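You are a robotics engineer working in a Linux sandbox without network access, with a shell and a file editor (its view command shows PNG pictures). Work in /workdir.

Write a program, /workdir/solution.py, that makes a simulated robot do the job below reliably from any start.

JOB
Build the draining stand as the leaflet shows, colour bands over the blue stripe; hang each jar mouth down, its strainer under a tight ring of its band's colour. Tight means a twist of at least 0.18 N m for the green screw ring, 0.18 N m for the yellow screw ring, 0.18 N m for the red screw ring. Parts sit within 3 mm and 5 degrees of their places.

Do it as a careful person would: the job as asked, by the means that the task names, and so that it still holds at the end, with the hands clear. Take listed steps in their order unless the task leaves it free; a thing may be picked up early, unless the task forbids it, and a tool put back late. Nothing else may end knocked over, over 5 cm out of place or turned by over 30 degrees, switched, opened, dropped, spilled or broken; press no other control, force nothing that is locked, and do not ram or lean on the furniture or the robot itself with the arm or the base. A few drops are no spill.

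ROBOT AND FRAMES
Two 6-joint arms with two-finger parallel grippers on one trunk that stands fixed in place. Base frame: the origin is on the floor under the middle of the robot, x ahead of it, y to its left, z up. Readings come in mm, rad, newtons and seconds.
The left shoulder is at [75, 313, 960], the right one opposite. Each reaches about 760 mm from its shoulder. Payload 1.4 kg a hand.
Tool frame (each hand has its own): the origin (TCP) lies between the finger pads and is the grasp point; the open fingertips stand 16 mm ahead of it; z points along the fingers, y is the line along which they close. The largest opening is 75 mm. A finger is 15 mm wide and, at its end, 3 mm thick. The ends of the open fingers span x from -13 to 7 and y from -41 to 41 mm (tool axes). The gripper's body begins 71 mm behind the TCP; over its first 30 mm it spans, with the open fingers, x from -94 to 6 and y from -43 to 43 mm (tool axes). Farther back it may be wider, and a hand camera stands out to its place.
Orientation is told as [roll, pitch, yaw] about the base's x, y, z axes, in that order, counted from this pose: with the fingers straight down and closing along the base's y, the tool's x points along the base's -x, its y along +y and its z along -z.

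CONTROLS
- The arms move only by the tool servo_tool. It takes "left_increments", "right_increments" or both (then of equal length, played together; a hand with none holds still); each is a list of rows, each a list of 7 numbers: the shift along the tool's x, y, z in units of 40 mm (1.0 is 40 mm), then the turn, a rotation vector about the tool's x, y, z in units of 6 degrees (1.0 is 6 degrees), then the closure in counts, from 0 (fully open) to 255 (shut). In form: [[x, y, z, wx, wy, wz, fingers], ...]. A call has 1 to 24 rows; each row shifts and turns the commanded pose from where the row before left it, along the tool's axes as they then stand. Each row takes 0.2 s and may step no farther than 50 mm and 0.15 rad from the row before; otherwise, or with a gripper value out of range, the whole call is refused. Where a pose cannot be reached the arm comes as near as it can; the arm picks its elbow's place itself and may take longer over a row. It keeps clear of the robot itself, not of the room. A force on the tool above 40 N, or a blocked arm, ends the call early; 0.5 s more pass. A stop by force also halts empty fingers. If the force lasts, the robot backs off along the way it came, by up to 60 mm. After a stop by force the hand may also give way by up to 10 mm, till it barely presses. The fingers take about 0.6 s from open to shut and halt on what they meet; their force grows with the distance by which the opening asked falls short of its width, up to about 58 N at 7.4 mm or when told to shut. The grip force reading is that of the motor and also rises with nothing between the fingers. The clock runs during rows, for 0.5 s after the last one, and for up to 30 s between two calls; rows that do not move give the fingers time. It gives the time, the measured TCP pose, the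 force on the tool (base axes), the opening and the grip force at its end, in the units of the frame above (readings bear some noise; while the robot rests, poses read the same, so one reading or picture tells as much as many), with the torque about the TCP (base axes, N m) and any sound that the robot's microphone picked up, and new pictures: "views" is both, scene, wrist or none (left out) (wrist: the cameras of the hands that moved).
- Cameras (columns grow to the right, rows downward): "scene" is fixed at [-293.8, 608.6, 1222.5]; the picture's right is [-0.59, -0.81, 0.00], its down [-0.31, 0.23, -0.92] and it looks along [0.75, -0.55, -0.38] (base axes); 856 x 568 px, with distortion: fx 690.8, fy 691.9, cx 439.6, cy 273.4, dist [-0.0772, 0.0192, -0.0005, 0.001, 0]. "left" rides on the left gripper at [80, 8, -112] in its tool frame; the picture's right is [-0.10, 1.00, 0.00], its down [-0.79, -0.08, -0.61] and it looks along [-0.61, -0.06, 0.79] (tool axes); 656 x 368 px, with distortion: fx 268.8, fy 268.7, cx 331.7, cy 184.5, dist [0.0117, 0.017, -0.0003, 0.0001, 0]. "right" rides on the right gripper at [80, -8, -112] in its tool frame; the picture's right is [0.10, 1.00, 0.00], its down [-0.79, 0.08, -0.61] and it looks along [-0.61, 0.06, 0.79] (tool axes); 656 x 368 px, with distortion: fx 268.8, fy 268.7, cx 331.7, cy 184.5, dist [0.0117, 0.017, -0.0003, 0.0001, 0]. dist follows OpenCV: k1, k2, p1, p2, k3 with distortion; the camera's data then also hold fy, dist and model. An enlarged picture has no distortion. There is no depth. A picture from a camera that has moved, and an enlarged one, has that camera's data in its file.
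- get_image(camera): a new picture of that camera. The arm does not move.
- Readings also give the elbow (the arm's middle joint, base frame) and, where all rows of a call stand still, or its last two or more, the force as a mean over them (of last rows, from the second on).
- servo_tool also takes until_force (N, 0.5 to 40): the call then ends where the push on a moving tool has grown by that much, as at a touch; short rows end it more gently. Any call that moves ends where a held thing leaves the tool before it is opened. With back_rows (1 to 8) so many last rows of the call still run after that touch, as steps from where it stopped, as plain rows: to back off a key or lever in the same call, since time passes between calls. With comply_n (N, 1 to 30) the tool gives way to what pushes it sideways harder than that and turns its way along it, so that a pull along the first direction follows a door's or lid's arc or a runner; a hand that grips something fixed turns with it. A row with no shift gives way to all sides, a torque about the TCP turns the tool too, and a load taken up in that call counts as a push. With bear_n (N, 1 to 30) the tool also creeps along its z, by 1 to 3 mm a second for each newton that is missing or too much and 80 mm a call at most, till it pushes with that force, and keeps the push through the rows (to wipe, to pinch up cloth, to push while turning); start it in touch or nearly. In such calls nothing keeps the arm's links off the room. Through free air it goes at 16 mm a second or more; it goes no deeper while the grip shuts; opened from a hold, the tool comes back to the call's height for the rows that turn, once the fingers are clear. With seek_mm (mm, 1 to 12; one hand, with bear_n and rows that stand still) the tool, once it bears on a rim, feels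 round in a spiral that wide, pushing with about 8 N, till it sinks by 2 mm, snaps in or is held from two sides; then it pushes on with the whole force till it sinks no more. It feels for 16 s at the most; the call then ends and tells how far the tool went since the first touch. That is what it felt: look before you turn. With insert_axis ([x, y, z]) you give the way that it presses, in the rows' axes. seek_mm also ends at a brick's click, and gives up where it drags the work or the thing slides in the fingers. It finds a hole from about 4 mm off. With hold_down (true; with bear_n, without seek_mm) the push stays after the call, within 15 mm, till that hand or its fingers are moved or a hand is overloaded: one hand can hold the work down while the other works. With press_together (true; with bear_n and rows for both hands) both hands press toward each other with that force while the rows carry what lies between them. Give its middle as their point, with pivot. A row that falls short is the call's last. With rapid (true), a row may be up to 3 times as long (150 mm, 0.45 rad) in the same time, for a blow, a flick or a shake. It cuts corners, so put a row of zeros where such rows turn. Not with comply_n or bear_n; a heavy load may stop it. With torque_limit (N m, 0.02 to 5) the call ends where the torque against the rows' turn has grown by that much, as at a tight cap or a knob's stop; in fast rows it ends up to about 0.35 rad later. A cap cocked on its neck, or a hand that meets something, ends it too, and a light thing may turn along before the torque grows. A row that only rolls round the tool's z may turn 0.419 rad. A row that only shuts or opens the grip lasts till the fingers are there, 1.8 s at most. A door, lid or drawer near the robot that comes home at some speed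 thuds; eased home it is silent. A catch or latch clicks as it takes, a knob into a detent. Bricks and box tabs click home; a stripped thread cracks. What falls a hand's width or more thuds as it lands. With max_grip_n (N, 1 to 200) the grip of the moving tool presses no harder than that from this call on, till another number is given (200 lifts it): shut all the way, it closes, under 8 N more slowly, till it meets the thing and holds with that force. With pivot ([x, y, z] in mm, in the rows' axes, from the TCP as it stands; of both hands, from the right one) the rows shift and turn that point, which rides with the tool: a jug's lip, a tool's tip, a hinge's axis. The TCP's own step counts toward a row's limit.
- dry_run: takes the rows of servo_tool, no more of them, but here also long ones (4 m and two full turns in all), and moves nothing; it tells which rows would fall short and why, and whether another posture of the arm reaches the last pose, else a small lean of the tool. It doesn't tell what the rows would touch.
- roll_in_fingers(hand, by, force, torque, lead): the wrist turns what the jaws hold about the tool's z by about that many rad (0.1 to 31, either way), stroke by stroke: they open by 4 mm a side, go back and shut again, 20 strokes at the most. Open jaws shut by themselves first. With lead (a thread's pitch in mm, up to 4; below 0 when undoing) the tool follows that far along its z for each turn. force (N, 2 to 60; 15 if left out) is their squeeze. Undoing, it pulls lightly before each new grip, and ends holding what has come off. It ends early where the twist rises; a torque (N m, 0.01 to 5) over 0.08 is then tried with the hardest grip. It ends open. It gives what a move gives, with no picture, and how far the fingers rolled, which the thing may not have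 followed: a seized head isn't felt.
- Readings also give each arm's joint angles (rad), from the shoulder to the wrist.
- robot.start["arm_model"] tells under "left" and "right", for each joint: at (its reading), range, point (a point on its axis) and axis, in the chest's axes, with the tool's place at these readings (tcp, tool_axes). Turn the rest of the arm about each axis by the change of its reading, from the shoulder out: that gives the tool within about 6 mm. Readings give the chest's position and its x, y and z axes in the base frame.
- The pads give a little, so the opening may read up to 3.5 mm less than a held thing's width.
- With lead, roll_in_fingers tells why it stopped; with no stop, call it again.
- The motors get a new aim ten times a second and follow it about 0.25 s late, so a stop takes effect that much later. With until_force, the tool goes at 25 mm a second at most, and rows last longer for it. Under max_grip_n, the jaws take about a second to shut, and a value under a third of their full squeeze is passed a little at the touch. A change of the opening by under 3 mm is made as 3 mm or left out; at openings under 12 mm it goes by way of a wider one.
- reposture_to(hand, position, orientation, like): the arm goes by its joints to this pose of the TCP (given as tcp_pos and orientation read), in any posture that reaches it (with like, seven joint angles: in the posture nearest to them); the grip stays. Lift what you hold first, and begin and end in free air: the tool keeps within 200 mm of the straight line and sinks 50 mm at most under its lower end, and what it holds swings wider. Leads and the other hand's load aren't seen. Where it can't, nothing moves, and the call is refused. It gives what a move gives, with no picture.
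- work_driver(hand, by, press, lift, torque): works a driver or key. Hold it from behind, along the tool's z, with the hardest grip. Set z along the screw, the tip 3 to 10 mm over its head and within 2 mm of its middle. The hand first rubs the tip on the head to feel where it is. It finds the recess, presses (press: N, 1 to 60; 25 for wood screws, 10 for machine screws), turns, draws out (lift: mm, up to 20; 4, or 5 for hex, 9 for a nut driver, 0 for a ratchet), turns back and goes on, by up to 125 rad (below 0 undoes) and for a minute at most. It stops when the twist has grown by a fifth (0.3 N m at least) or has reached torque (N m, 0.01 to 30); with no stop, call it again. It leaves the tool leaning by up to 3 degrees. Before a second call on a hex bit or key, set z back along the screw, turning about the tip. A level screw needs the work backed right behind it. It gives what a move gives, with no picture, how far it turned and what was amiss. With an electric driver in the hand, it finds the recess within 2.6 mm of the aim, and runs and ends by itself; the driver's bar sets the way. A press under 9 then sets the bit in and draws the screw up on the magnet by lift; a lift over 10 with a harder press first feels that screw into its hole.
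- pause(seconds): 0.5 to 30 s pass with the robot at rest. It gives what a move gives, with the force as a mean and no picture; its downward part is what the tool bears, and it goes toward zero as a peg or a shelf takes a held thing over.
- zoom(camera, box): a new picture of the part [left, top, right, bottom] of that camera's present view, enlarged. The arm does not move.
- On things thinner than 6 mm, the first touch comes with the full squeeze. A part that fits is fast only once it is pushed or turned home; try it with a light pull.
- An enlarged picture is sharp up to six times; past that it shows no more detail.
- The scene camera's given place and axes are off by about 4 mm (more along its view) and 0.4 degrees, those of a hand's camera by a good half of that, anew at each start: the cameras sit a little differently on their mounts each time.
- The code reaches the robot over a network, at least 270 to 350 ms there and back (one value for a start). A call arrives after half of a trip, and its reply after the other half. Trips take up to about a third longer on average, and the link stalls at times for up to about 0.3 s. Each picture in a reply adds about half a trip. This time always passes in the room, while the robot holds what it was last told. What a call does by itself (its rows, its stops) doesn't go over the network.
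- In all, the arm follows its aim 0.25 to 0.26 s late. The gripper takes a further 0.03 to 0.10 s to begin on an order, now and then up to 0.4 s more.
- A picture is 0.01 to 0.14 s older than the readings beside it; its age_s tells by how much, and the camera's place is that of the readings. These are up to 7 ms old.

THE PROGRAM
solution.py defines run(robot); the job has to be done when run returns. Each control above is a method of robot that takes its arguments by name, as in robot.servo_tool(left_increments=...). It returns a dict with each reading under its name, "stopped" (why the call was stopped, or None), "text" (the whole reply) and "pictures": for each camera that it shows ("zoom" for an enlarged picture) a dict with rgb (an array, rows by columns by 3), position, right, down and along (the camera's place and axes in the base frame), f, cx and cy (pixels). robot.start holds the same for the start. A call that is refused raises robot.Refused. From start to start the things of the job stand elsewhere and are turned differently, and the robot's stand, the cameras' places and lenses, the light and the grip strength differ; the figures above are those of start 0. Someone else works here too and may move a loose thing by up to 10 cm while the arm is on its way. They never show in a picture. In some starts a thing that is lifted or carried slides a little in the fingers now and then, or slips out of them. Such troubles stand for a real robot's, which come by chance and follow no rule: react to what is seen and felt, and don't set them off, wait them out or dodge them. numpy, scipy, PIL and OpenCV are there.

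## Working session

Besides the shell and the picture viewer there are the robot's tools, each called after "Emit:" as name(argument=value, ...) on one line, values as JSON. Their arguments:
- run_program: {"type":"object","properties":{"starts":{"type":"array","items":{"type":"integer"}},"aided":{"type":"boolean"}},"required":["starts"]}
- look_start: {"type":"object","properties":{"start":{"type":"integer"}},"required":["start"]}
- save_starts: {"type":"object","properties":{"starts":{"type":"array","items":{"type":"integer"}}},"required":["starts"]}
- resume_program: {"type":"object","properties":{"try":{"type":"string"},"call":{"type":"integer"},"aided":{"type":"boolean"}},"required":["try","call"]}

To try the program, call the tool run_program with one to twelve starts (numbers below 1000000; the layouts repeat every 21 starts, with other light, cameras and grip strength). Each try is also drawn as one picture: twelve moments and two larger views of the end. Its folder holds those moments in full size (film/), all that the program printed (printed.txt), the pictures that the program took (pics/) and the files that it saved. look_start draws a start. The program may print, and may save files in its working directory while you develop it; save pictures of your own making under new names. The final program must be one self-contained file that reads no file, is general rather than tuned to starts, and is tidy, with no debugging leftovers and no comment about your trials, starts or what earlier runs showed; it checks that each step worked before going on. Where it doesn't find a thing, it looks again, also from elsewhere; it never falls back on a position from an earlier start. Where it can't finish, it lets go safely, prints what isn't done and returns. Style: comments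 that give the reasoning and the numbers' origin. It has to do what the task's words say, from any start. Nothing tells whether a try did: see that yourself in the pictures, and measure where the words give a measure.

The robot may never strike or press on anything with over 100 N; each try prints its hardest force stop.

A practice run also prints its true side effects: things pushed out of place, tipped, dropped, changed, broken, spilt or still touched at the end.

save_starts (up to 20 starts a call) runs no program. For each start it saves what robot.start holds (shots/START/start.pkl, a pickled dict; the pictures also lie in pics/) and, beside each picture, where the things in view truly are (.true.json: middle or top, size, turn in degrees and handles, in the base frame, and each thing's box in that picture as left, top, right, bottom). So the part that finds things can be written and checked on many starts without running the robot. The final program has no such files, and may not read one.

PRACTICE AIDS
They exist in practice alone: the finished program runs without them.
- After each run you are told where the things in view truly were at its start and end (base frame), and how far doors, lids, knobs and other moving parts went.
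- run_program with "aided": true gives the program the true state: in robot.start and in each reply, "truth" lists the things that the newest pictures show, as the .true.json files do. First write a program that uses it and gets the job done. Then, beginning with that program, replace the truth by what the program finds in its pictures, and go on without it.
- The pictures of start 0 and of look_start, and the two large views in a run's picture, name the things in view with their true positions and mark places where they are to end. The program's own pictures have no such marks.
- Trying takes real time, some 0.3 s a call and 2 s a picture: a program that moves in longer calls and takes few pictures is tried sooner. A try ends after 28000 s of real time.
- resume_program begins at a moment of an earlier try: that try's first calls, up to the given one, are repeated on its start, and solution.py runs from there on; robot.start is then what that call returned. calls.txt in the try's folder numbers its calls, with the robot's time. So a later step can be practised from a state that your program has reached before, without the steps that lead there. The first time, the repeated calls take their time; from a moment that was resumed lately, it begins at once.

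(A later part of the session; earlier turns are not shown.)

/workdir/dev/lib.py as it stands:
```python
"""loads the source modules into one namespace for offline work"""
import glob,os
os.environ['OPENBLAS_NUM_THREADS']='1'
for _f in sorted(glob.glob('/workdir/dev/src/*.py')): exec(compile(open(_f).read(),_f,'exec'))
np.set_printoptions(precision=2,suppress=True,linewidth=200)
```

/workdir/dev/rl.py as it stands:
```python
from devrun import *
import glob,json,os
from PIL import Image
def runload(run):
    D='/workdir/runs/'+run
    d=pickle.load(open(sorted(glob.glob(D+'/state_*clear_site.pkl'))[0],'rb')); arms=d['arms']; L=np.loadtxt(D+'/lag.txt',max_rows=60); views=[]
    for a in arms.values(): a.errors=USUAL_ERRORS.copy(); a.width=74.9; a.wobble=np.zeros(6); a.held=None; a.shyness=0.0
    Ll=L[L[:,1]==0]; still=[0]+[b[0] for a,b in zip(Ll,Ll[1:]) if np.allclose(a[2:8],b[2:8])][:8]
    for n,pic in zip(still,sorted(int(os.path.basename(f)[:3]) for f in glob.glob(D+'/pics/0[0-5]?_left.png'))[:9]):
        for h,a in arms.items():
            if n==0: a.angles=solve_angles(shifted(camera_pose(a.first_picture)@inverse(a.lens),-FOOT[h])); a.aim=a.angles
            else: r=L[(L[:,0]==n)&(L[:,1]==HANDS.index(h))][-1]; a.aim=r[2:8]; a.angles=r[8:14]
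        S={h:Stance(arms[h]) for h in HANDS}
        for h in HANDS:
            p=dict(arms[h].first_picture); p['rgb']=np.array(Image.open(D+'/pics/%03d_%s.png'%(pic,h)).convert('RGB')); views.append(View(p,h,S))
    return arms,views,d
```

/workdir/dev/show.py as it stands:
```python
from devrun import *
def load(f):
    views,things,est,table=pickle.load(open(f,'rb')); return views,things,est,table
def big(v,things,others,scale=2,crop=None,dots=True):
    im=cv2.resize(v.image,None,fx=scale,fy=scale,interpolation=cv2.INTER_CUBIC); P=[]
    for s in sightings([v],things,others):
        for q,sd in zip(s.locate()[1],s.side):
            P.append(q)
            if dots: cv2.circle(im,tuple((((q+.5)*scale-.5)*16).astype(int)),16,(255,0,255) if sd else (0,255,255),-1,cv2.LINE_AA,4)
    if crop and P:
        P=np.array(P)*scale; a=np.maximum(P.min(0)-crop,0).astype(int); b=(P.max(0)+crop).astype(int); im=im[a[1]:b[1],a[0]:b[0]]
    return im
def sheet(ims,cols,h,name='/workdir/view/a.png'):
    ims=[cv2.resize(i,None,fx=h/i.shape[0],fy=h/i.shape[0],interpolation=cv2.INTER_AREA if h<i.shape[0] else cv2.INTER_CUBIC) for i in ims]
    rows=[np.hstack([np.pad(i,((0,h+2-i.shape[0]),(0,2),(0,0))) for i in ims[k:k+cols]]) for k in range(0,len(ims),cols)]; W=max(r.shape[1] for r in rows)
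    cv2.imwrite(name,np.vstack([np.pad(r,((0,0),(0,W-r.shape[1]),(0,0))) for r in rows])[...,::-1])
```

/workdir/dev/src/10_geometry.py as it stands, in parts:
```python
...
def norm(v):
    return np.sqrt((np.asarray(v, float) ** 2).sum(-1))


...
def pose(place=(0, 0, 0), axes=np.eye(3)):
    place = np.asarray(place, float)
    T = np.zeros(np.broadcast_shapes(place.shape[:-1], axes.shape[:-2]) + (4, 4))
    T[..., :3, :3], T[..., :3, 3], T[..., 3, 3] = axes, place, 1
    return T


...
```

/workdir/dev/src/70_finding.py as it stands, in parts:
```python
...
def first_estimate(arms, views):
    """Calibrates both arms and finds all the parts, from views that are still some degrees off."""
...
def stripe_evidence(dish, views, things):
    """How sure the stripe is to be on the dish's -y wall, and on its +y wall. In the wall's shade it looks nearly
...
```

```bash
cd /workdir/dev; cat > t_j4.py <<'E'
from t_j import *
from rl import runload
import time
def alltruth(n):
    seen={}
    for f in glob.glob(f'/workdir/shots/{n%21}/pics/*.true.json'):
        d=json.load(open(f)); d=d if isinstance(d,list) else d.get('things',d.get('truth'))
        for t in d: seen[tuple(t['centre'])]=t
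    return list(seen.values())
for run in sys.argv[1:]:
    n=int(run.split('start')[1]); arms,views,d=runload(run); t0=time.process_time()
    est,table=first_estimate(arms,views); tr=alltruth(n); o=[]
    for kind,name in (('strainer','strainer'),('ring','ring'),('jar','jar')):
        T=[t for t in tr if name in t['name']]
        for x in est.all(kind):
            t=min(T,key=lambda t:norm(x.pose[:3,3]-t['centre']))
            e=norm(x.pose[:3,3]-t['centre']); dt=abs(np.degrees(np.arccos(np.clip(x.pose[2,2],-1,1)))-t.get('tilt',0))
            if e>11 or dt>8: o.append('%s %.2f err %.0f tilt %.0f/%s'%(kind,x.merit,e,np.degrees(np.arccos(x.pose[2,2])),t.get('tilt')))
        if len(est.all(kind))<3: o.append('%d %s'%(len(est.all(kind)),kind))
    dish=est.all('dish')[0]
    print(run,'%.0fs'%(time.process_time()-t0),o,stripe_evidence(dish,views,[t for t in est.things if t is not dish]).round(2),flush=True)
    pickle.dump((views,est,table),open('/tmp/fe_%s.pkl'%run,'wb'))
E
R=($(cd ../runs; ls -d 028_start* 027_start{30,32,36,38,39,40,41,4} 026_start{1,5,0,2})); python t_j4.py ${R[@]:0:12} > /tmp/o1.txt 2>&1 & python t_j4.py ${R[@]:12} > /tmp/o2.txt 2>&1; wait; cat /tmp/o1.txt /tmp/o2.txt
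```

```text
026_start0 39s ['2 jar'] [0.   1.45]
026_start1 42s [] [ 0. -0.]
026_start2 38s [] [0.   0.67]
026_start5 38s [] [0. 0.]
027_start30 39s ['2 jar'] [0.   2.65]
027_start32 37s ['2 strainer'] [0.   2.02]
027_start36 38s [] [0.   4.65]
027_start38 38s [] [0.   3.08]
027_start39 37s ['2 jar'] [0.   2.73]
027_start4 44s [] [0.   0.49]
027_start40 44s ['2 strainer', 'jar 0.62 err 11 tilt 0/0', '2 jar'] [0.   2.85]
027_start41 35s [] [0.   1.58]
028_start12 42s ['2 jar'] [0.   1.48]
028_start28 41s ['2 jar'] [0.   3.23]
028_start34 41s ['2 strainer', '2 jar'] [0.   2.76]
028_start42 37s ['1 jar'] [0.   3.81]
028_start44 40s ['2 jar'] [0.   0.91]
028_start45 37s ['2 strainer'] [0.   3.76]
028_start47 37s [] [0. 0.]
028_start48 37s ['2 strainer'] [0.   3.46]
028_start52 40s ['strainer 0.70 err 11 tilt 0/0'] [0.   2.83]
028_start56 35s ['2 jar'] [0.   3.04]
028_start58 40s ['1 strainer', 'ring 0.85 err 156 tilt 0/0', 'ring 0.85 err 92 tilt 0/0'] [0.   2.11]
028_start8 35s [] [0.   2.95]
```

```bash
cd /workdir/runs; grep -E '^(84[4-9]|85[0-9]|86[0-3]) ' 028_start58/trace.txt | cut -c1-170; echo; grep -E '^(32[7-9]|33[0-9]) ' 028_start12/trace.txt | cut -c1-170;  echo; grep -E '^(63[0-9]|64[0-2]) ' 028_start52/trace.txt | cut -c1-170; echo;  grep -E '^(63[89]|64[0-9]|65[0-1]) ' 028_start56/trace.txt | cut -c1-170; cat ../dev/src/40_arm.py
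```

```text
844 1435s servo_tool r rows 5 sum [27.   0.8 36.5  0.7  0.1  0.3] grip 255 -> p [381.3, -229.5, 883.5] w 44.8 f [0.0, 0.3, -0.7] t [0.01, 0.02, -0.01] 
848 1438s servo_tool r rows 2 sum [ 6.7 -1.3  7.6 -0.1  0.   0.5] grip 255 -> p [383.6, -229.5, 874.0] w 44.8 f [0.0, 0.0, 0.5] t [-0.02, -0.01, 0.0] 
849 1440s servo_tool r rows 2 sum [-0.6 -0.6 -1.9  0.3 -0.1 -0.3] grip 255 -> p [382.7, -229.0, 873.8] w 44.8 f [-0.8, 0.1, -0.9] t [0.01, -0.03, -0.01] 
850 1441s servo_tool r rows 2 sum [-0.2 -0.3 -0.9  0.  -0.1 -0.1] grip 255 -> p [382.0, -230.5, 873.7] w 44.8 f [0.5, 0.7, -0.3] t [0.02, -0.01, -0.02] 
851 1442s servo_tool r rows 1 sum [ 2.4 -0.1  3.2  0.1 -0.1 -0.2] grip 255 -> p [383.6, -230.8, 872.8] w 44.8 f [0.3, 0.9, 0.8] t [-0.01, 0.01, 0.01] 
852 1443s servo_tool r rows 1 sum [ 2.4  0.9  3.2 -0.1 -0.   0.1] grip 255 -> p [384.1, -230.2, 870.5] w 44.8 f [1.3, -0.7, 0.8] t [-0.01, 0.01, 0.0] 
853 1444s servo_tool r rows 2 sum [ 2.7  1.2  2.9 -0.3 -0.   0.2] grip 255 -> p [383.7, -230.5, 869.3] w 44.8 f [0.7, 0.1, 4.2] t [-0.06, 0.09, 0.01] 
854 1446s servo_tool r rows 2 sum [ 2.5  1.   3.  -0.4  0.1  0.2] grip 255 -> p [383.5, -229.9, 869.2] w 44.8 f [1.9, -0.9, 6.5] t [-0.09, 0.1, 0.05] 
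855 1450s servo_tool r rows 18 sum [-0.4  1.4 -4.8 -0.2  1.1  0.9] grip 255 -> p [382.5, -230.9, 869.3] w 44.8 f [1.6, -0.9, 3.1] t [0.02, 0.08, 0.0] 
856 1455s servo_tool r rows 18 sum [-2.5  0.7 -4.6  0.2  0.3  0.9] grip 255 -> p [377.0, -235.1, 862.8] w 44.8 f [-2.2, 1.5, -0.2] t [-0.01, 0.01, -0.02] 
857 1456s servo_tool r rows 1 sum [ 2.3 -0.1  3.2  0.  -0.  -0. ] grip 255 -> p [377.6, -234.1, 861.8] w 44.8 f [-0.1, 0.6, 0.5] t [-0.02, 0.02, 0.0] 
858 1457s servo_tool r rows 1 sum [ 2.3 -0.1  3.2  0.  -0.  -0. ] grip 255 -> p [377.6, -233.7, 861.6] w 44.8 f [0.2, -0.3, 4.8] t [-0.06, 0.01, 0.01] 
859 1458s servo_tool r rows 1 sum [-6.8 -1.  -5.9  0.2  0.  -0.2] grip 255 -> p [376.0, -232.8, 863.1] w 44.8 f [-1.2, -0.3, -1.0] t [-0.02, 0.0, 0.01] 
860 1459s servo_tool r rows 1 sum [0. 0. 0. 0. 0. 0.] grip 65 -> p [375.7, -232.3, 862.9] w 55.9 f [-0.18, -0.38, -0.53] t [0.02, -0.01, 0.0] 
861 1461s servo_tool r rows 3 sum [-6.9  0.4 -9.7 -0.   0.   0. ] grip 65 -> p [378.2, -232.3, 873.6] w 55.9 f [0.1, -0.5, -0.5] t [0.0, 0.01, 0.02] 
862 1462s servo_tool r rows 5 sum [-30.5   2.  -43.1  -0.    0.    0. ] grip 65 -> p [378.9, -231.3, 926.7] w 55.9 f [0.2, 0.6, -1.1] t [0.01, -0.08, 0.03] 

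327 548s servo_tool l rows 2 sum [ 5.   1.4  6.7  0.4 -0.8  0.2] grip 255 -> p [385.9, -159.9, 888.0] w 45.2 f [1.8, -0.8, -0.2] t [-0.02, 0.0, 0.03] 
328 549s servo_tool l rows 2 sum [-0.2  1.1  0.8 -0.   0.  -0.1] grip 255 -> p [387.0, -160.2, 887.9] w 45.2 f [-2.5, 3.6, -0.5] t [-0.01, 0.0, 0.02] 
329 550s servo_tool l rows 1 sum [ 2.   0.1  3.4 -0.  -0.2 -0. ] grip 255 -> p [387.8, -161.7, 886.2] w 45.2 f [0.3, 0.3, 0.2] t [0.02, 0.03, -0.02] 
330 551s servo_tool l rows 1 sum [ 2.9  0.2  2.9  0.1  0.2 -0.1] grip 255 -> p [388.5, -161.9, 884.6] w 45.2 f [-3.1, 4.4, 1.4] t [0.02, -0.08, 0.03] 
331 552s servo_tool l rows 2 sum [ 3.2 -0.3  2.8 -0.   0.3 -0. ] grip 255 -> p [388.5, -162.0, 885.1] w 45.2 f [0.9, -0.6, 3.8] t [0.1, 0.05, 0.04] 
332 557s servo_tool l rows 18 sum [20.4 -1.9  1.4  0.3  4.   0. ] grip 255 -> p [386.6, -159.5, 883.9] w 45.2 f [-1.7, 1.4, 3.0] t [-0.01, 0.0, 0.03] 
333 561s servo_tool l rows 18 sum [ 3.3 -0.6 -5.9  0.1  0.4  0.9] grip 255 -> p [381.0, -153.2, 875.9] w 45.2 f [-0.6, 0.5, 1.3] t [-0.03, 0.03, -0.01] 
334 562s servo_tool l rows 2 sum [-14.7  -0.1  -8.2  -0.   -3.1   0.5] grip 255 -> p [379.6, -153.4, 876.7] w 45.2 f [1.8, -2.9, 3.0] t [0.13, 0.08, -0.08] 
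335 564s servo_tool l rows 1 sum [0. 0. 0. 0. 0. 0.] grip 65 -> p [380.5, -151.7, 875.7] w 56.3 f [1.49, -2.01, 0.49] t [0.0, 0.02, 0.02] 
336 565s servo_tool l rows 3 sum [ -6.4   0.1 -10.2  -0.    0.    0. ] grip 65 -> p [379.0, -150.0, 880.4] w 56.3 f [-0.1, -0.8, -0.3] t [-0.04, -0.01, 0.0] 
337 567s servo_tool l rows 5 sum [-27.1   0.3 -45.6  -0.    0.    0. ] grip 65 -> p [378.6, -147.8, 935.4] w 56.3 f [-1.2, 2.0, -1.0] t [0.01, -0.01, 0.01] 

630 1012s servo_tool l rows 2 sum [-0.1 -0.3  0.2 -0.1  0.  -0.1] grip 255 -> p [383.5, -224.4, 876.0] w 45.3 f [-0.7, 1.3, -0.7] t [0.0, 0.01, 0.01] 
631 1013s servo_tool l rows 2 sum [-0.4 -0.4  0.1 -0.1 -0.1 -0.1] grip 255 -> p [384.9, -223.8, 874.7] w 45.3 f [-3.4, 4.1, 0.2] t [-0.01, -0.02, 0.03] 
632 1014s servo_tool l rows 2 sum [-0.  -1.9  0.6  0.1  0.   0.1] grip 255 -> p [382.3, -225.2, 874.3] w 45.3 f [-0.5, -0.7, -0.8] t [0.0, 0.0, -0.01] 
633 1016s servo_tool l rows 2 sum [ 0.5  1.4 -0.4  0.  -0.   0. ] grip 255 -> p [382.7, -225.0, 874.2] w 45.3 f [0.8, -1.0, -1.1] t [0.02, -0.01, -0.01] 
634 1017s servo_tool l rows 2 sum [ 2.8  1.1  2.9  0.  -0.2  0.1] grip 255 -> p [383.8, -224.9, 873.9] w 45.3 f [1.0, -2.3, -0.5] t [-0.01, 0.01, 0.03] 
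635 1018s servo_tool l rows 1 sum [ 2.8  0.2  2.9 -0.1 -0.1  0. ] grip 255 -> p [384.5, -227.0, 873.9] w 45.3 f [1.5, -0.9, 1.5] t [0.06, 0.02, 0.01] 
636 1022s servo_tool l rows 18 sum [30.2 -8.  -0.2  1.   5.2 -1.8] grip 255 -> p [382.0, -224.6, 872.7] w 45.3 f [3.1, -4.9, 3.7] t [0.08, -0.01, -0.04] 
637 1027s servo_tool l rows 18 sum [ 3.1 -3.2 -6.  -0.1  1.   0.8] grip 255 -> p [380.4, -217.0, 864.5] w 45.3 f [0.2, 0.1, 3.6] t [-0.08, -0.02, 0.02] 
638 1028s servo_tool l rows 3 sum [-23.8   5.8  -8.4  -1.6  -4.    1.6] grip 255 -> p [380.8, -216.6, 866.0] w 45.3 f [1.0, -1.2, 0.0] t [0.01, 0.01, -0.02] 
639 1030s servo_tool l rows 1 sum [0. 0. 0. 0. 0. 0.] grip 65 -> p [380.3, -216.0, 865.1] w 56.1 f [-0.79, 0.39, -0.12] t [-0.01, 0.0, 0.01] 
640 1031s servo_tool l rows 3 sum [-8.7  0.  -8.4 -0.   0.   0. ] grip 65 -> p [378.5, -213.7, 868.6] w 56.1 f [-1.3, 0.4, -1.0] t [-0.02, -0.01, 0.0] 
641 1033s servo_tool l rows 5 sum [-37.7  -0.4 -37.5  -0.    0.    0. ] grip 65 -> p [377.8, -212.8, 922.0] w 56.1 f [-1.9, 1.9, -0.5] t [-0.05, 0.01, 0.01] 

638 1011s servo_tool l rows 2 sum [ 0.2 -0.5 -0.4  0.1  0.   0. ] grip 255 -> p [384.1, -35.6, 860.1] w 45.4 f [-0.7, 1.0, -0.7] t [0.02, 0.01, 0.02] 
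639 1012s servo_tool l rows 2 sum [ 0.3 -0.6 -0.3  0.1  0.   0. ] grip 255 -> p [384.6, -35.8, 859.9] w 45.4 f [-2.1, 0.7, -0.9] t [0.01, 0.0, -0.01] 
640 1014s servo_tool l rows 2 sum [-0.3  0.   4.1  0.1  0.1 -0.2] grip 255 -> p [384.4, -37.4, 857.3] w 45.4 f [-2.4, 1.3, 1.1] t [0.02, -0.02, -0.01] 
641 1015s servo_tool l rows 1 sum [-1.2  0.3  3.8 -0.2 -0.  -0.1] grip 255 -> p [384.3, -38.4, 856.9] w 45.4 f [-1.0, 1.9, 2.1] t [0.03, 0.01, -0.01] 
642 1016s servo_tool l rows 1 sum [-1.9  0.5  3.6 -0.2 -0.4  0.1] grip 255 -> p [383.8, -39.9, 856.7] w 45.4 f [-3.4, 3.0, 1.6] t [-0.05, 0.05, 0.03] 
643 1020s servo_tool l rows 18 sum [-9.4  4.1  1.3 -0.8 -1.5 -0.2] grip 255 -> p [384.8, -35.7, 856.1] w 45.4 f [-1.8, 1.2, 3.3] t [-0.05, 0.06, -0.03] 
644 1025s servo_tool l rows 18 sum [-4.5  1.9 -4.5 -0.3 -0.5  0.6] grip 255 -> p [386.9, -27.7, 848.8] w 45.4 f [-3.2, 2.3, 1.5] t [-0.06, -0.03, 0.07] 
645 1026s servo_tool l rows 1 sum [-1.1 -0.2  3.8 -0.  -0.  -0. ] grip 255 -> p [386.2, -28.7, 848.8] w 45.4 f [-0.5, 0.9, 3.5] t [-0.01, 0.0, -0.02] 
646 1027s servo_tool l rows 1 sum [-1.1 -0.1  3.8 -0.  -0.  -0. ] grip 255 -> p [386.7, -28.3, 848.4] w 45.4 f [-0.2, 1.2, 5.2] t [0.07, 0.03, 0.0] 
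647 1028s servo_tool l rows 2 sum [  3.9  -3.9 -15.1   1.2   0.9   0.6] grip 255 -> p [387.3, -26.7, 849.6] w 45.4 f [-0.3, -0.7, -0.4] t [-0.02, -0.02, 0.02] 
648 1029s servo_tool l rows 1 sum [0. 0. 0. 0. 0. 0.] grip 65 -> p [387.2, -26.7, 849.2] w 56.3 f [-0.42, 0.11, -0.07] t [-0.06, 0.03, 0.06] 
649 1031s servo_tool l rows 3 sum [  3.6   0.4 -11.5   0.    0.    0. ] grip 65 -> p [385.8, -26.0, 855.5] w 56.3 f [0.1, 0.3, -1.4] t [-0.03, -0.02, 0.01] 
650 1033s servo_tool l rows 5 sum [ 15.6   2.4 -50.6   0.    0.    0. ] grip 65 -> p [385.6, -25.1, 909.1] w 56.3 f [0.5, -0.5, -0.7] t [-0.05, -0.02, 0.05] 

# ----------------------------------------------------------------------------------------------------------------
# Where the hands truly are. The readings come from the motors, so they miss the joints' zero errors, how the arm
# stands on its foot, how it bends under its own weight and the play in its gears. The pictures tell these.
# ----------------------------------------------------------------------------------------------------------------

ZEROS, STAND, MOUNT, BEND = slice(0, 6), slice(6, 12), slice(12, 18), slice(18, 24)
# What to expect of them, and within how much: the hand is 2 to 6 degrees and some mm off, the camera's mount 2 mm
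# and 0.2 degrees. The bend is in rad for each metre of the hand's lever; light wrists give most.
USUAL_ERRORS = np.r_[np.zeros(18), np.array([0, 1.6, -0.6, 4.7, 8.5, 0]) * DEG]
ERROR_SPREAD = np.r_[np.array([0.7, 1, 1, 3, 2.5, 4]) * DEG, 10, 6, 8, np.array([0.4, 1.2, 0.3]) * DEG,
                     2.2, 2.2, 2.2, [0.25 * DEG] * 3, np.array([0.01, 0.6, 0.7, 1, 2.5, 0.01]) * DEG]
PLAY = np.array([0.1, 0.02, 0.02, 0.0, 0.05, 0.05]) * DEG  # how far each link trails its motor
STICKING = np.array([0.12, 0.25, 0.1, 0.1, 0.14, 0.13]) * DEG  # how far each motor trails its aim
STIFFNESS = np.array([80, 90, 90, 9, 10, 10.0])  # N m for each rad by which a motor is kept from its aim
WOBBLE_SPREAD = np.r_[[0.6] * 3, [0.12 * DEG] * 3]  # what all of this leaves unexplained in any one posture


class Arm:
    """What is known of one arm: its errors, what it was last told and what it last read."""

    def __init__(self, hand, start):
        self.hand, self.errors = hand, USUAL_ERRORS.copy()
        self.angles = read_angles(start, hand)
        self.aim = self.angles.copy()
        self.closure, self.width = 0.0, start[hand + "_grip_width"]
        self.first_picture = start["pictures"][hand]
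        self.lens = inverse(read_pose(start, hand)) @ camera_pose(self.first_picture)
        self.held, self.held_width = None, 0.0
        self.white = np.zeros(3)
        self.wobble = np.zeros(6)
        self.shyness = 0.0  # mm that it keeps from the robot beyond the usual, as it has been held back before
        self.force, self.torque = np.zeros(3), np.zeros(3)

    def frames(self, angles, errors=None):
        """Where the links truly are at these readings."""
        e = self.errors if errors is None else errors
        foot = nudged(pose(FOOT[self.hand]), e[..., STAND])
        return [foot @ F for F in links(angles + e[..., ZEROS] + e[..., BEND] * levers(angles))]

    def tool_at(self, angles):
        return self.frames(angles)[3]

    def angles_for(self, T):
        """The readings at which the tool truly is at T."""
        foot = nudged(pose(FOOT[self.hand]), self.errors[STAND])
        angles = solve_angles(inverse(foot) @ T) - self.errors[ZEROS]
        return angles - self.errors[BEND] * levers(angles)

    def link_angles(self):
        """The readings, less the play: a link trails its motor on the side away from where the motor pulls."""
        return self.angles - PLAY * np.tanh((self.aim - self.angles) / 0.002)

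    def tool(self):
        return nudged(self.tool_at(self.link_angles()), self.wobble)

    def holding(self):
        """Whether the fingers are shut on the width that they should be; their pads give by up to 3.5 mm."""
        return self.closure == 255 and self.held_width - 4.5 < self.width < self.held_width + 3

    def balls(self, angles, width, loaded=False):
        """Centres and radii of balls that fill the arm, from the shoulder out, then its hand and what that holds."""
        *frames, tool = self.frames(angles)
        sets = [(carry(F, balls[:, :3]), balls[:, 3]) for F, balls in zip(frames, LINK_BALLS)] + [hand_balls(tool, width)]
        if loaded and self.held:
            points = carry(self.held.pose, self.held.shape.filling())
            sets.append((carry(tool, points), np.ones(len(points))))
        return np.concatenate([centres for centres, _ in sets], -2), np.concatenate([radii for _, radii in sets])


def lead_for(angles, force, point=(0, 0, 0)):
    """How far beyond the angles the aims must lie for a point of the tool to push with this force (N) and no other."""
    ahead = (links(angles[..., None, :] + 1e-3 * np.eye(6))[3] - links(angles)[3][..., None, :, :]) @ np.r_[point, 1]
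    return (ahead[..., :3] * force[..., None, :]).sum(-1) / STIFFNESS


class Stance:
    """An arm at the moment of a picture, with the wobble that it had just then."""

    def __init__(self, arm):
        self.arm, self.angles, self.width = arm, arm.link_angles(), arm.width
        self.wobble = np.zeros(6)
        self.balls = arm.balls(self.angles, self.width)
        self.own_hand = hand_shape(self.width, 3.0)
        self.update()

    def update(self):
        """Works out the tool's pose, and how it changes with the arm's errors and the wobble."""
        step = 1e-5
        errors = self.arm.errors + np.vstack([np.zeros(len(ERROR_SPREAD)), step * np.eye(len(ERROR_SPREAD))])
        tools = nudged(self.arm.frames(self.angles, errors)[3], self.wobble)
        cameras = tools @ self.arm.lens @ nudged(np.eye(4), errors[:, MOUNT])
        self.tool, self.camera = tools[0], cameras[0]
        self.tool_slope = np.c_[difference(tools[0], tools[1:]).T / step, np.eye(6)]
        self.camera_slope = np.c_[difference(cameras[0], cameras[1:]).T / step,
                                  moved_to(self.camera[:3, 3] - self.tool[:3, 3])]


def moved_to(lever):
    """Turns a small change of pose at one point of a body into that at the point lever away from it."""
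    M = np.eye(6)
    M[:3, 3:] = cross(np.eye(3), lever).T
    return M


def camera_pose(picture):
    axes = Rotation.from_matrix(np.array([picture["right"], picture["down"], picture["along"]]).T).as_matrix()
    return pose(picture["position"], axes)
```

```bash
cd /workdir/dev; wc -l src/*; cat mock.py; df -h /workdir | tail -1
```

```text
   104 src/10_geometry.py
    61 src/20_kinematics.py
   238 src/30_shapes.py
   109 src/40_arm.py
   263 src/50_pictures.py
   113 src/60_estimate.py
   329 src/70_finding.py
   273 src/80_planning.py
   148 src/85_motion.py
   465 src/90_handling.py
   135 src/92_searching.py
   381 src/95_job.py
  2619 total
"""plans the whole job with perfect arms and eyes"""
from off import *
import lib,traceback
class Rb:
    class Refused(Exception): pass
    start={}
    def pause(s,**k): return {}
class Mock(Job):
    def __init__(s,n):
        s.robot=Rb(); s.random=np.random.default_rng(0); s.tight=set(); s.screwer=None; s.log=[]; s.n=n; s.rows=0; s.low=99
        s.estimate,s.table,tr=pickle.load(open(f'est/{n}.pkl','rb')); s.arms=s.estimate.arms; s.holes=dict(zip(BANDS,HOLES))
        for t in s.things[:]:
            t.base=None
            if t.kind=='strainer' and versus(t,tr)[0]>100:
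                s.estimate.remove(t)
                m=max((x for x in tr if x['kind']=='strainer'),key=lambda x:min(norm(q.pose[:3,3]-x['centre']) for q in s.estimate.all('strainer')))
                s.estimate.add(Thing('strainer',pose(m['centre']),'steel'),LEVEL)
            if t.kind in('leg','bar'): s.estimate.add(Thing('holder' if t.kind=='leg' else 'trestles',t.pose),LEVEL)
            if t.kind=='dish' and t.pose[0,1]<0: t.pose=t.pose@turn(2,np.pi)
            if t.kind=='bar' and t.pose[0,0]<0: t.pose=t.pose@turn(2,np.pi)
        for a in s.arms.values(): a.aim=a.angles.copy(); a.wobble=np.zeros(6); a.shyness=0.0
    def note(s,r): pass
    def take_stock(s): return []
    def look_closer(s,v): pass
    def play(s,aims,**o):
        for a,p in aims.items():
            p=np.array(p)
            if np.isnan(p).any(): raise Mishap('nan')
            if leeway(p).min()<-4*DEG: s.log.append('LIMIT%.0f'%(leeway(p).min()/DEG))
            a.aim=p[-1].copy(); a.angles=a.aim.copy()
        s.rows+=len(p)
    def fingers(s,a,w):
        a.closure=float(np.clip(round(255*(1-w/75)),0,255)); a.width=w if w else getattr(s,'nextw',46)
    def close_on(s,a,t,w): s.nextw=w; Job.close_on(s,a,t,w); s.nextw=46
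    def look(s,arms,around=None): return [0]
    def recognise(s,t,v): return 0
    def measure(s,*a): pass
    def sink(s,a,T,g): s.glide(a,T); return 0
    def twist(s): s.k=getattr(s,'k',0)+1; return np.array([.5,.5])*(s.k%60>50)
    def put(s,t,g):
        Job.put(s,t,g)
        if not g.hosts: s.log.append('@%.0f,%.0f/%.0f'%(*t.pose[:2,3],-s.table.distance(t.pose[:3,3])))
    def hunt(s,*a): return None
    def draw_in(s,t): s.log.append('DRAW'); Job.draw_in(s,t)
    def watch(s,a,m,t):
        r=Job.watch(s,a,m,t)
        if len(r)<2: s.log.append('BLIND')
        return r
    def trace(s,what,*a):
        if what=='pick': s.log.append('%s:%s%.0f/%.1f'%(a[0][0].upper(),a[1][:3],a[4],a[3]))
        if what=='handover': s.log.append('H%.1f'%a[1])
        if what=='ways': s.log.append('(%.1f %.1f)'%a)
        if what=='placed' and s.things: pass
        if what=='tight': s.log.append('|')
def pr(*a): W.log.append('<<%s>>'%a[0])
lib.print=pr
if __name__=='__main__':
  for n in map(int,sys.argv[1:]):
    t0=time.time(); W=Mock(n)
    try: u=W.work()
    except Exception: u=traceback.format_exc()
    o=[]
    for x in W.log:
        if x[0] not in '<(' or x not in o[-4:]: o.append(x)
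    print(n,'%.0fs'%(time.time()-t0),W.rows,' '.join(o)[:900],u,flush=True)
/dev/vda        252G   31G   52G  38% /
```

```bash
cd /workdir/dev; cat src/95_job.py
```

```text
# ----------------------------------------------------------------------------------------------------------------
# The job. Every step starts from what is known to be done, so after a mishap it is simply begun again.
# ----------------------------------------------------------------------------------------------------------------

STROKE = 180 * DEG  # what the wrist can roll in one go, with room to spare
PITCH = 4.0  # of the jars' thread; a ring that lies loose on the neck is home after a turn and a third
LOOSE_RING = RING_HOME + 1.3 * PITCH
ON_RING = pose(9 * UP, DOWN)  # the tool on a ring's axis, with the finger tips level with the ring's lower edge
BY_THE_RING = Grips("capped jar", pose(RING_HOME * UP) @ ON_RING[None], *np.array([[46.0], [60.0], [0.0]]))
TIGHT = 0.33  # N m: the 0.18 that is asked for, the 0.1 that the readings may be off by, and a margin
ATTEMPTS, ROUNDS = 7, 3  # for each step, and for the whole job


def sits(thing, T):
    """Whether a part is at T. A close fit keeps it within 2 mm, and one that hasn't gone in is 8 mm high or more.
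    Only a ring that has been screwed on can truly be too low."""
    change = difference(nearest(twins(thing.kind, T, 2), thing.pose), thing.pose)
    off = norm([change[0], change[1], max(change[2], -change[2] / 3)])
    return not thing.holder and off < SEATED and norm(change[3:]) < 5 * DEG


def stroke_start(arm, ring_pose, things, spare):
    """The tool's pose on a ring from which the arm can roll through a whole stroke and lift the jar, with so many
    degrees to spare in its joints and mm round its hand, or None."""
    tools = ring_pose @ ON_RING @ turn(2, np.arange(0, 360, 10) * DEG)
    angles = arm.angles_for(np.array([tools, shifted(tools, RISE * UP)]))
    room = gaps(arm, np.nan_to_num(angles[0]), 60, things).min(-1)
    ease = np.minimum(leeway(angles).min(0) / DEG, room - 8)
    ease = np.min([np.roll(ease, -k) for k in range(round(STROKE / DEG / 10) + 1)], 0)
    return tools[ease.argmax()] if ease.max() > spare else None


def rolling(arm, angles):
    """Aims that roll the tool about its axis by each of the angles and follow the thread meanwhile."""
    tools = arm.tool() @ pose(np.outer(np.r_[0, angles], UP) * PITCH / (2 * np.pi)) @ turn(2, np.r_[0, angles])
    postures = arm.angles_for(tools)
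    return arm.aim + postures[1:] - postures[0]


class Job(Searcher):
    def __init__(self, robot):
        super().__init__(robot)
        self.tight = set()  # the colours of the rings that have been tightened
        self.screwer = None  # the arm that turns the rings; the other one holds the jar then, and hangs it

    def take_stock(self):
        """Calibrates the arms and finds the parts. Returns the views."""
        views = self.survey()
        self.estimate, self.table = first_estimate(self.arms, views)
        for thing in self.known("leg") + self.known("bar"):
            self.estimate.add(Thing("holder" if thing.kind == "leg" else "trestles", thing.pose), LEVEL)
        return views

    def read_marks(self, views):
        for thing in self.known("bar") + self.known("dish"):
            self.orient(thing, views)

    def look_closer(self, views):
        """Looks from nearby for the parts that the survey has left in doubt."""
        for kind, colour, count in PARTS:
            for _ in range(count - len(self.known(kind, colour)) if kind in GRIPS else 0):
                look = colour or LOOKS[kind]
                thing = self.seek(kind, look, views, WHOLE_TABLE, self.things) or self.hunt(kind, look, DISTRICTS, self.things)
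                if thing:
                    self.estimate.add(thing, uncertainty_of(thing, self.things))

    def effort(self, thing, obstacles):
        return -1 if thing.holder else min(usable(arm, GRIPS[thing.kind], thing.pose, obstacles).cost() for arm in self.arms.values())

    def clear_site(self):
        """Sets the parts aside that the finished stand would put out of reach."""
        dish = self.part("dish")
        stand = [Thing("bar", dish.pose @ pose(BAR_HEIGHT * UP))]
        stand += [Thing("capped jar", stand[0].pose @ pose((x, 0, BAR_HALF + JAR_SHOULDER), DOWN)) for x in HOLES]
        fixed = [thing for thing in self.things if thing.kind not in GRIPS]
        for thing in self.known("jar") + self.known("strainer") + self.known("ring"):
            if thing.holder:
                self.stow(thing.holder)
            elif dish.distance(thing.pose[:3, 3]) < 200 and self.effort(thing, fixed + stand) > max(self.effort(thing, fixed), 1) + 0.5:
                self.set_aside(thing)

    def known(self, kind, colour=None):
        return [thing for thing in self.estimate.all(kind) if not colour or colour in thing.colour]

    def part(self, kind, colour=None, taken=()):
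        """A part of this kind: the one that is in hand, or else the easiest to take. It is hunted if none is known."""
        options = [thing for thing in self.known(kind, colour) if thing not in taken]
        if not options:
            thing = self.hunt(kind, colour or LOOKS[kind], DISTRICTS, self.things)
            if not thing:
                raise Missing(f"no {colour + ' ' if colour else ''}{kind} can be found")
            self.estimate.add(thing, uncertainty_of(thing, self.things))
            return thing
        return min(options, key=lambda thing: self.effort(thing, self.besides(thing))) if options[1:] else options[0]

    def part_at(self, kind, goal):
        """The part of this kind that is at the goal or nearly so, or None."""
        return next((thing for thing in self.known(kind) if goal.beside(thing)), None)

    def confirm(self, thing, goal):
        """Whether a part sits at its goal. One that seems a little off may only have been seen badly, so it is
        looked at from two sides before it is touched."""
        if goal.beside(thing) and not sits(thing, goal.place()):
            views = self.views_of(carry(thing.pose, thing.shape.corners), (170, 330))
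            for host in goal.hosts:
                with contextlib.suppress(Lost):  # the part may well hide it
                    self.recognise(host, views)
            self.recognise(thing, views)
        return sits(thing, goal.place())

    def seat(self, thing, goal):
        """Brings a part to its goal, unless it is there. From then on its height and its upright axis are known,
        but for a ring's, which depend on how its thread meets the jar's."""
        if not self.confirm(thing, goal):
            self.put(thing, goal)
            if not self.confirm(thing, goal):
                raise Mishap(f"the {thing.kind} doesn't sit in its place")
        thing.base, T = goal.base, goal.place()
        if thing.kind != "ring":
            thing.seat = inverse(thing.base.pose) @ T
            self.relocate(thing, swung(pose([*thing.pose[:2, 3], T[2, 3]], thing.pose[:3, :3]), T[:3, 2]), None, SETTLED)
        return thing

    def laid_bar(self):
        """The bar if it lies on the stand, else None."""
        return next((bar for bar in self.known("bar")
                     if bar.base and bar.seat is not None and laid_flat(bar, self.things) is not None), None)

    def build_stand(self):
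        """Stands both legs in the dish's sockets and lays the bar on them. The bar's frame has the bands on the same
        side as the dish's frame has the stripe, so it only has to be laid parallel."""
        if self.laid_bar():
            return
        dish = self.part("dish")
        sockets = [Goal(lambda x=x: dish.pose @ pose((x, 0, SOCKET_FLOOR + LEG_HALF)), [dish],
                        lambda x=x: carry(dish.pose, rectangle(6, 26, SOCKET_TOP, x, step=12)[:, :3]),
                        SOCKET_TOP - SOCKET_FLOOR) for x in ENDS]
        legs = []
        for goal in sockets:
            taken = [self.part_at("leg", socket) for socket in sockets]
            legs.append(self.seat(self.part_at("leg", goal) or self.part("leg", taken=taken), goal))
        if not all(self.confirm(leg, goal) for leg, goal in zip(legs, sockets)):
            raise Mishap("a leg has left its socket")

        def on_legs():
            a, b = (leg.pose[:2, 3] for leg in legs)
            return pose([*(a + b) / 2, TABLE + BAR_HEIGHT]) @ turn(2, np.arctan2(*(b - a)[::-1]))

        def tenons():
            return np.vstack([carry(leg.pose, rectangle(3.5, 12, LEG_HALF, step=8)[:, :3]) for leg in legs])

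        self.seat(self.part("bar"), Goal(on_legs, legs, tenons, LEG_HALF - LEG_SHOULDER))

    def hole(self, bar, colour):
        """The goal of the jar whose ring has this colour."""
        x = self.holes[colour]
        return Goal(lambda: bar.pose @ pose((x, 0, BAR_HALF + JAR_SHOULDER), DOWN), [bar],
                    lambda: carry(bar.pose, circle(24.5, BAR_HALF, 8, x)[:, :3]), RING_HOME + RING_HALF - JAR_SHOULDER, 110)

    def hangs(self, bar, colour):
        return colour in self.tight and any(sits(jar, self.hole(bar, colour).place()) for jar in self.known("capped jar", colour))

    def hang_jar(self, colour):
        """Fits a jar with its strainer and ring while it stands upright, where both can be seen and lie still, and
        then hangs it by its shoulder in the hole by the ring's colour."""
        self.build_stand()
        bar = self.laid_bar()
        if self.hangs(bar, colour):
            return
        goal = self.hole(bar, colour)
        capped = self.known("capped jar", colour)
        wanted = {arm: usable(arm, GRIPS["capped jar"], goal.place(), self.besides(*capped), goal.rise)
                  for arm in self.arms.values()}
        hanger = min(wanted, key=lambda arm: wanted[arm].cost() + norm(bar.pose[:3, 3] - FOOT[arm.hand]) / 100)
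        self.screwer = self.other(hanger)
        jar = capped[0] if capped else self.cap_jar(colour)
        if colour not in self.tight:
            if jar.holder is not self.screwer or angle_between(jar.pose[:3, 2], -UP) > 8 * DEG:
                self.stand_for_work(jar)
                self.pick(self.screwer, jar, BY_THE_RING)
            self.hand_over(self.screwer, wanted[hanger], STROKE)
            self.tighten(jar)
            self.tight.add(colour)
            self.withdraw(self.screwer)
        self.seat(jar, goal)

    def fitted(self, jar):
        return [thing for thing in self.things if thing.base is jar]

    def workable(self, jar, T, spare):
        """Whether a jar at T stands upright and firm, with room to wander while its ring is turned. The more is asked
        to spare the earlier the step, so that a millimetre's change doesn't overturn a choice later on."""
        others = [thing for thing in self.besides(jar, *self.fitted(jar)) if not thing.holder]
        level = np.ptp(ground(others, T[:3, 3] + circle(JAR_RADIUS + 4 + spare, 0, 16)[:, :3])) == 0
        return (T[2, 2] > 0.99 and level and self.table.distance(T[:3, 3]) < 14 - spare - BRINK
                and stroke_start(self.screwer, T @ pose(LOOSE_RING * UP), others, spare) is not None)

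    def stand_for_work(self, jar):
        """Stands a jar where the screwing arm has room for whole strokes, if it doesn't stand so already."""
        if jar.holder or not self.workable(jar, jar.pose, 0 if self.fitted(jar) else 3):
            spots = free_spots(self.table, self.besides(jar), self.screwer, self.other(self.screwer), JAR_RADIUS + 12)
            places = [T for T in pose(np.reshape(spots, (-1, 3))) @ STANDING.pose if self.workable(jar, T, 5)]
            if not places:
                raise Mishap("there is no room to work on a jar")
            self.put(jar, Goal(lambda: places[0]))
            if not self.workable(jar, jar.pose, 0):
                raise Mishap("the jar doesn't stand where it was put")

    def cap_jar(self, colour):
        """Puts strainer and ring on a jar and starts the thread. Returns the three as one thing, in the screwing hand."""
        taken = [ring.base for ring in self.known("ring") if ring.colour != colour]
        jars = sorted((jar for jar in self.known("jar") if jar not in taken), key=lambda jar: -len(self.fitted(jar)))
        ready = [jar for jar in jars if self.fitted(jar) or jar.holder or self.workable(jar, jar.pose, 3)]
        jar = ready[0] if ready else self.part("jar", taken=taken)
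        self.stand_for_work(jar)

        def rim():
            return carry(jar.pose, circle(NECK_RADIUS, JAR_HALF, 8)[:, :3])

        # The tips of slanting fingers meet the jar's rim when the strainer's plug is 4 mm in.
        goal = Goal(lambda: jar.pose @ pose((MESH_TOP - STRAINER_HALF) * UP), [jar], rim, 2 * STRAINER_HALF - FLANGE, drop=7)
        strainer, ring = self.part_at("strainer", goal), self.part("ring", colour)
        if ring.base is jar and not (strainer and self.confirm(strainer, goal)):
            self.set_aside(ring)
        strainer = self.seat(strainer or self.part("strainer"), goal)
        goal = Goal(lambda: jar.pose @ pose(LOOSE_RING * UP), [jar, strainer], rim, MESH_TOP + RING_HALF - LOOSE_RING)
        self.start_thread(jar, strainer, self.seat(ring, goal))
        capped = Thing("capped jar", pose([*ring.pose[:2, 3], jar.pose[2, 3]]), colour + " jade")
        for thing in (jar, strainer, ring):
            self.estimate.remove(thing)
        self.close_on(self.screwer, capped, 46)
        self.nudge(self.screwer, RISE * UP, 8)
        self.check_hold(self.screwer, self.look([self.screwer]))
        return capped

    def start_thread(self, jar, strainer, ring):
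        """Two strokes, pressing with 5 N. The jar slips round on the table for part of each, but the ring takes
        more than half a turn of thread, which is enough to lift the jar by."""
        arm = self.screwer
        aimed = stroke_start(arm, pose(ring.pose[:3, 3]), self.besides(jar, *self.fitted(jar)), -3)
        if aimed is None:
            raise Mishap("there is no room to turn the ring")
        self.fingers(arm, BY_THE_RING.openings[0])
        self.travel(arm, arm.angles_for(shifted(aimed, RISE * UP)))
        if self.recognise(ring, self.look([arm])) > MOVED:
            raise Lost(ring)
        for stroke in range(2):
            if stroke:
                self.fingers(arm, BY_THE_RING.openings[0])
                self.move({arm: rolling(arm, np.linspace(0, -STROKE, 14)[1:])})
                self.recognise(ring, self.look([arm]))
            views = self.measure([arm], [ring], carry(ring.pose, ring.shape.corners))
            if not stroke and not shows_mesh(ring, views[0]):
                raise Misjudged(strainer, "there is no strainer under the ring")
            tool = pose([*ring.pose[:2, 3], jar.pose[2, 3] + LOOSE_RING - 1.5 * stroke + ON_RING[2, 3]], aimed[:3, :3])
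            self.glide(arm, shifted(tool, 25 * UP * (not stroke)), 2)
            self.glide(arm, tool, 0.8, (0, 0, 12))
            self.fingers(arm, 0)
            arm.held_width = BY_THE_RING.widths[0]
            if not arm.holding():
                raise Lost(ring)
            between = inverse(arm.tool()) @ ring.pose
            aims = rolling(arm, np.linspace(0, STROKE, 24)[1:])
            self.move({arm: aims + lead_for(aims, -5 * UP)})
            self.relax(arm)
            jar.pose = shifted(jar.pose, ((arm.tool() @ between)[:3, 3] - ring.pose[:3, 3]) * [1, 1, 0])
            ring.pose = pose([*(arm.tool() @ between)[:2, 3], ring.pose[2, 3] - 1.5])

    def twist(self):
        """The twist on the ring as each of the two hands reads it."""
        axis = self.screwer.tool()[:3, 2]
        return np.array([-self.screwer.torque @ axis, self.other(self.screwer).torque @ axis])

    def tighten(self, jar):
        """Screws the ring home while the other hand holds the jar. Once it is seated, the twist grows by 0.03 N m
        for each degree, so the last steps are short: the fingers would slip off at about 0.7 N m."""
        arm, turned = self.screwer, 0
        for _ in range(5):
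            start, rolled = arm.tool(), 0
            while rolled < STROKE - 5 * DEG:
                step = min((10 if self.twist().mean() < 0.12 else 5) * DEG, STROKE - rolled)
                self.move({arm: rolling(arm, [step])})
                rolled += step
                if self.twist().mean() > TIGHT:
                    self.note(self.robot.pause(seconds=0.5))
                    self.trace("tight", (turned + rolled) / DEG, self.twist())
                    if self.twist().mean() > TIGHT and self.twist().min() > 0.8 * TIGHT:
                        return
                if not all(hand.holding() for hand in self.arms.values()):
                    raise Mishap("a hand has slipped off the jar")
            turned += rolled
            self.relax(arm)
            self.fingers(arm, BY_THE_RING.openings[0])
            self.move({arm: rolling(arm, np.linspace(0, -rolled, 14)[1:])})
            self.check_hold(jar.holder, self.look(self.arms.values()))
            self.measure(self.arms.values(), [jar], carry(jar.place(), jar.shape.corners))
            self.glide(arm, nearest(twins(jar.kind, jar.place(), 2) @ BY_THE_RING.poses[0], start), 0.8, (0, 0, 12), 1)
            self.fingers(arm, 0)
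        raise Mishap("the ring turns and turns without getting tight")

    def inspect(self):
        """Looks the stand over, so that whatever has got out of place since it was put is done again."""
        bar = self.laid_bar()
        if bar:
            things = [bar] + [jar for jar in self.known("capped jar") if bar.distance(jar.place()[:3, 3]) < 70]
            views = self.views_of(np.vstack([carry(thing.place(), thing.shape.corners) for thing in things]), (250, 400))
            if not views:
                raise Mishap("there is no way to look at the stand")
            for thing in things:
                self.recognise(thing, views)

    def persist(self, step, *arguments):
        """Runs a step till it works. Returns None then, or else the last mishap. Whatever goes wrong, even in the
        reckoning, the hands are made safe before anything else is tried."""
        mishap = None
        for attempt in range(ATTEMPTS + 1):
            try:
                if mishap:
                    self.recover(mishap)
                if attempt == ATTEMPTS or isinstance(mishap, Missing):
                    break
                step(*arguments)
                return None
            except Exception as error:
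                if str(error) != str(mishap):
                    print(f"{step.__name__}: {error}")
                mishap = error
        return mishap

    def finish(self):
        """Puts down whatever is still held and takes both hands clear."""
        self.free_hands()
        for arm in self.arms.values():
            self.fingers(arm, WIDEST)
            self.travel(arm, PARKED[arm.hand])

    def abandon(self):
        """The last resort for things that can't be put away: they go straight down onto whatever lies below."""
        for arm in self.arms.values():
            if arm.held:
                lowest = carry(arm.held.place(), arm.held.shape.corners)[:, 2].min()
                self.sink(arm, shifted(arm.tool(), (TABLE - lowest) * UP), 0)
                self.let_go(arm, arm.held.place(), LOOSE)
        self.finish()

    def undone(self):
        bar = self.laid_bar()
        return ["the stand"] * (not bar) + [f"the {colour} jar" for colour in BANDS if not (bar and self.hangs(bar, colour))]

    def work(self):
        """Does the job, and returns what of it isn't done. Only what a last look has confirmed counts as done."""
        views = self.take_stock()
        unread = self.persist(self.read_marks, views)
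        self.persist(self.look_closer, views)
        self.persist(self.clear_site)
        undone = []
        for _ in range(ROUNDS):
            if not self.persist(self.build_stand):
                for colour in self.hanging_order(self.laid_bar()):
                    self.persist(self.hang_jar, colour)
            unseen = self.persist(self.inspect)
            undone = self.undone() + ["a last look at the stand"] * bool(unseen)
            if not undone:
                break
        unclear = self.persist(self.finish) and self.persist(self.abandon)
        return undone + ["making sure of the stripe's side"] * bool(unread) + ["taking the hands clear"] * bool(unclear)

    def hanging_order(self, bar):
        """The hole farthest from the nearer arm comes first, so that the hand needn't reach over a jar."""
        foot = min(FOOT.values(), key=lambda foot: norm(bar.pose[:3, 3] - foot))
        return sorted(self.holes, key=lambda colour: -norm(carry(bar.pose, self.holes[colour] * X[None])[0] - foot))


def run(robot):
    try:
        undone = Job(robot).work()
    except (Mishap, robot.Refused) as error:  # only the survey isn't tried again, and the hands are empty during it
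        undone = [f"the whole job, as the table couldn't be surveyed ({error})"]
    print("Not done: " + "; ".join(undone) if undone else "The stand is built and all three jars hang in it.")
```

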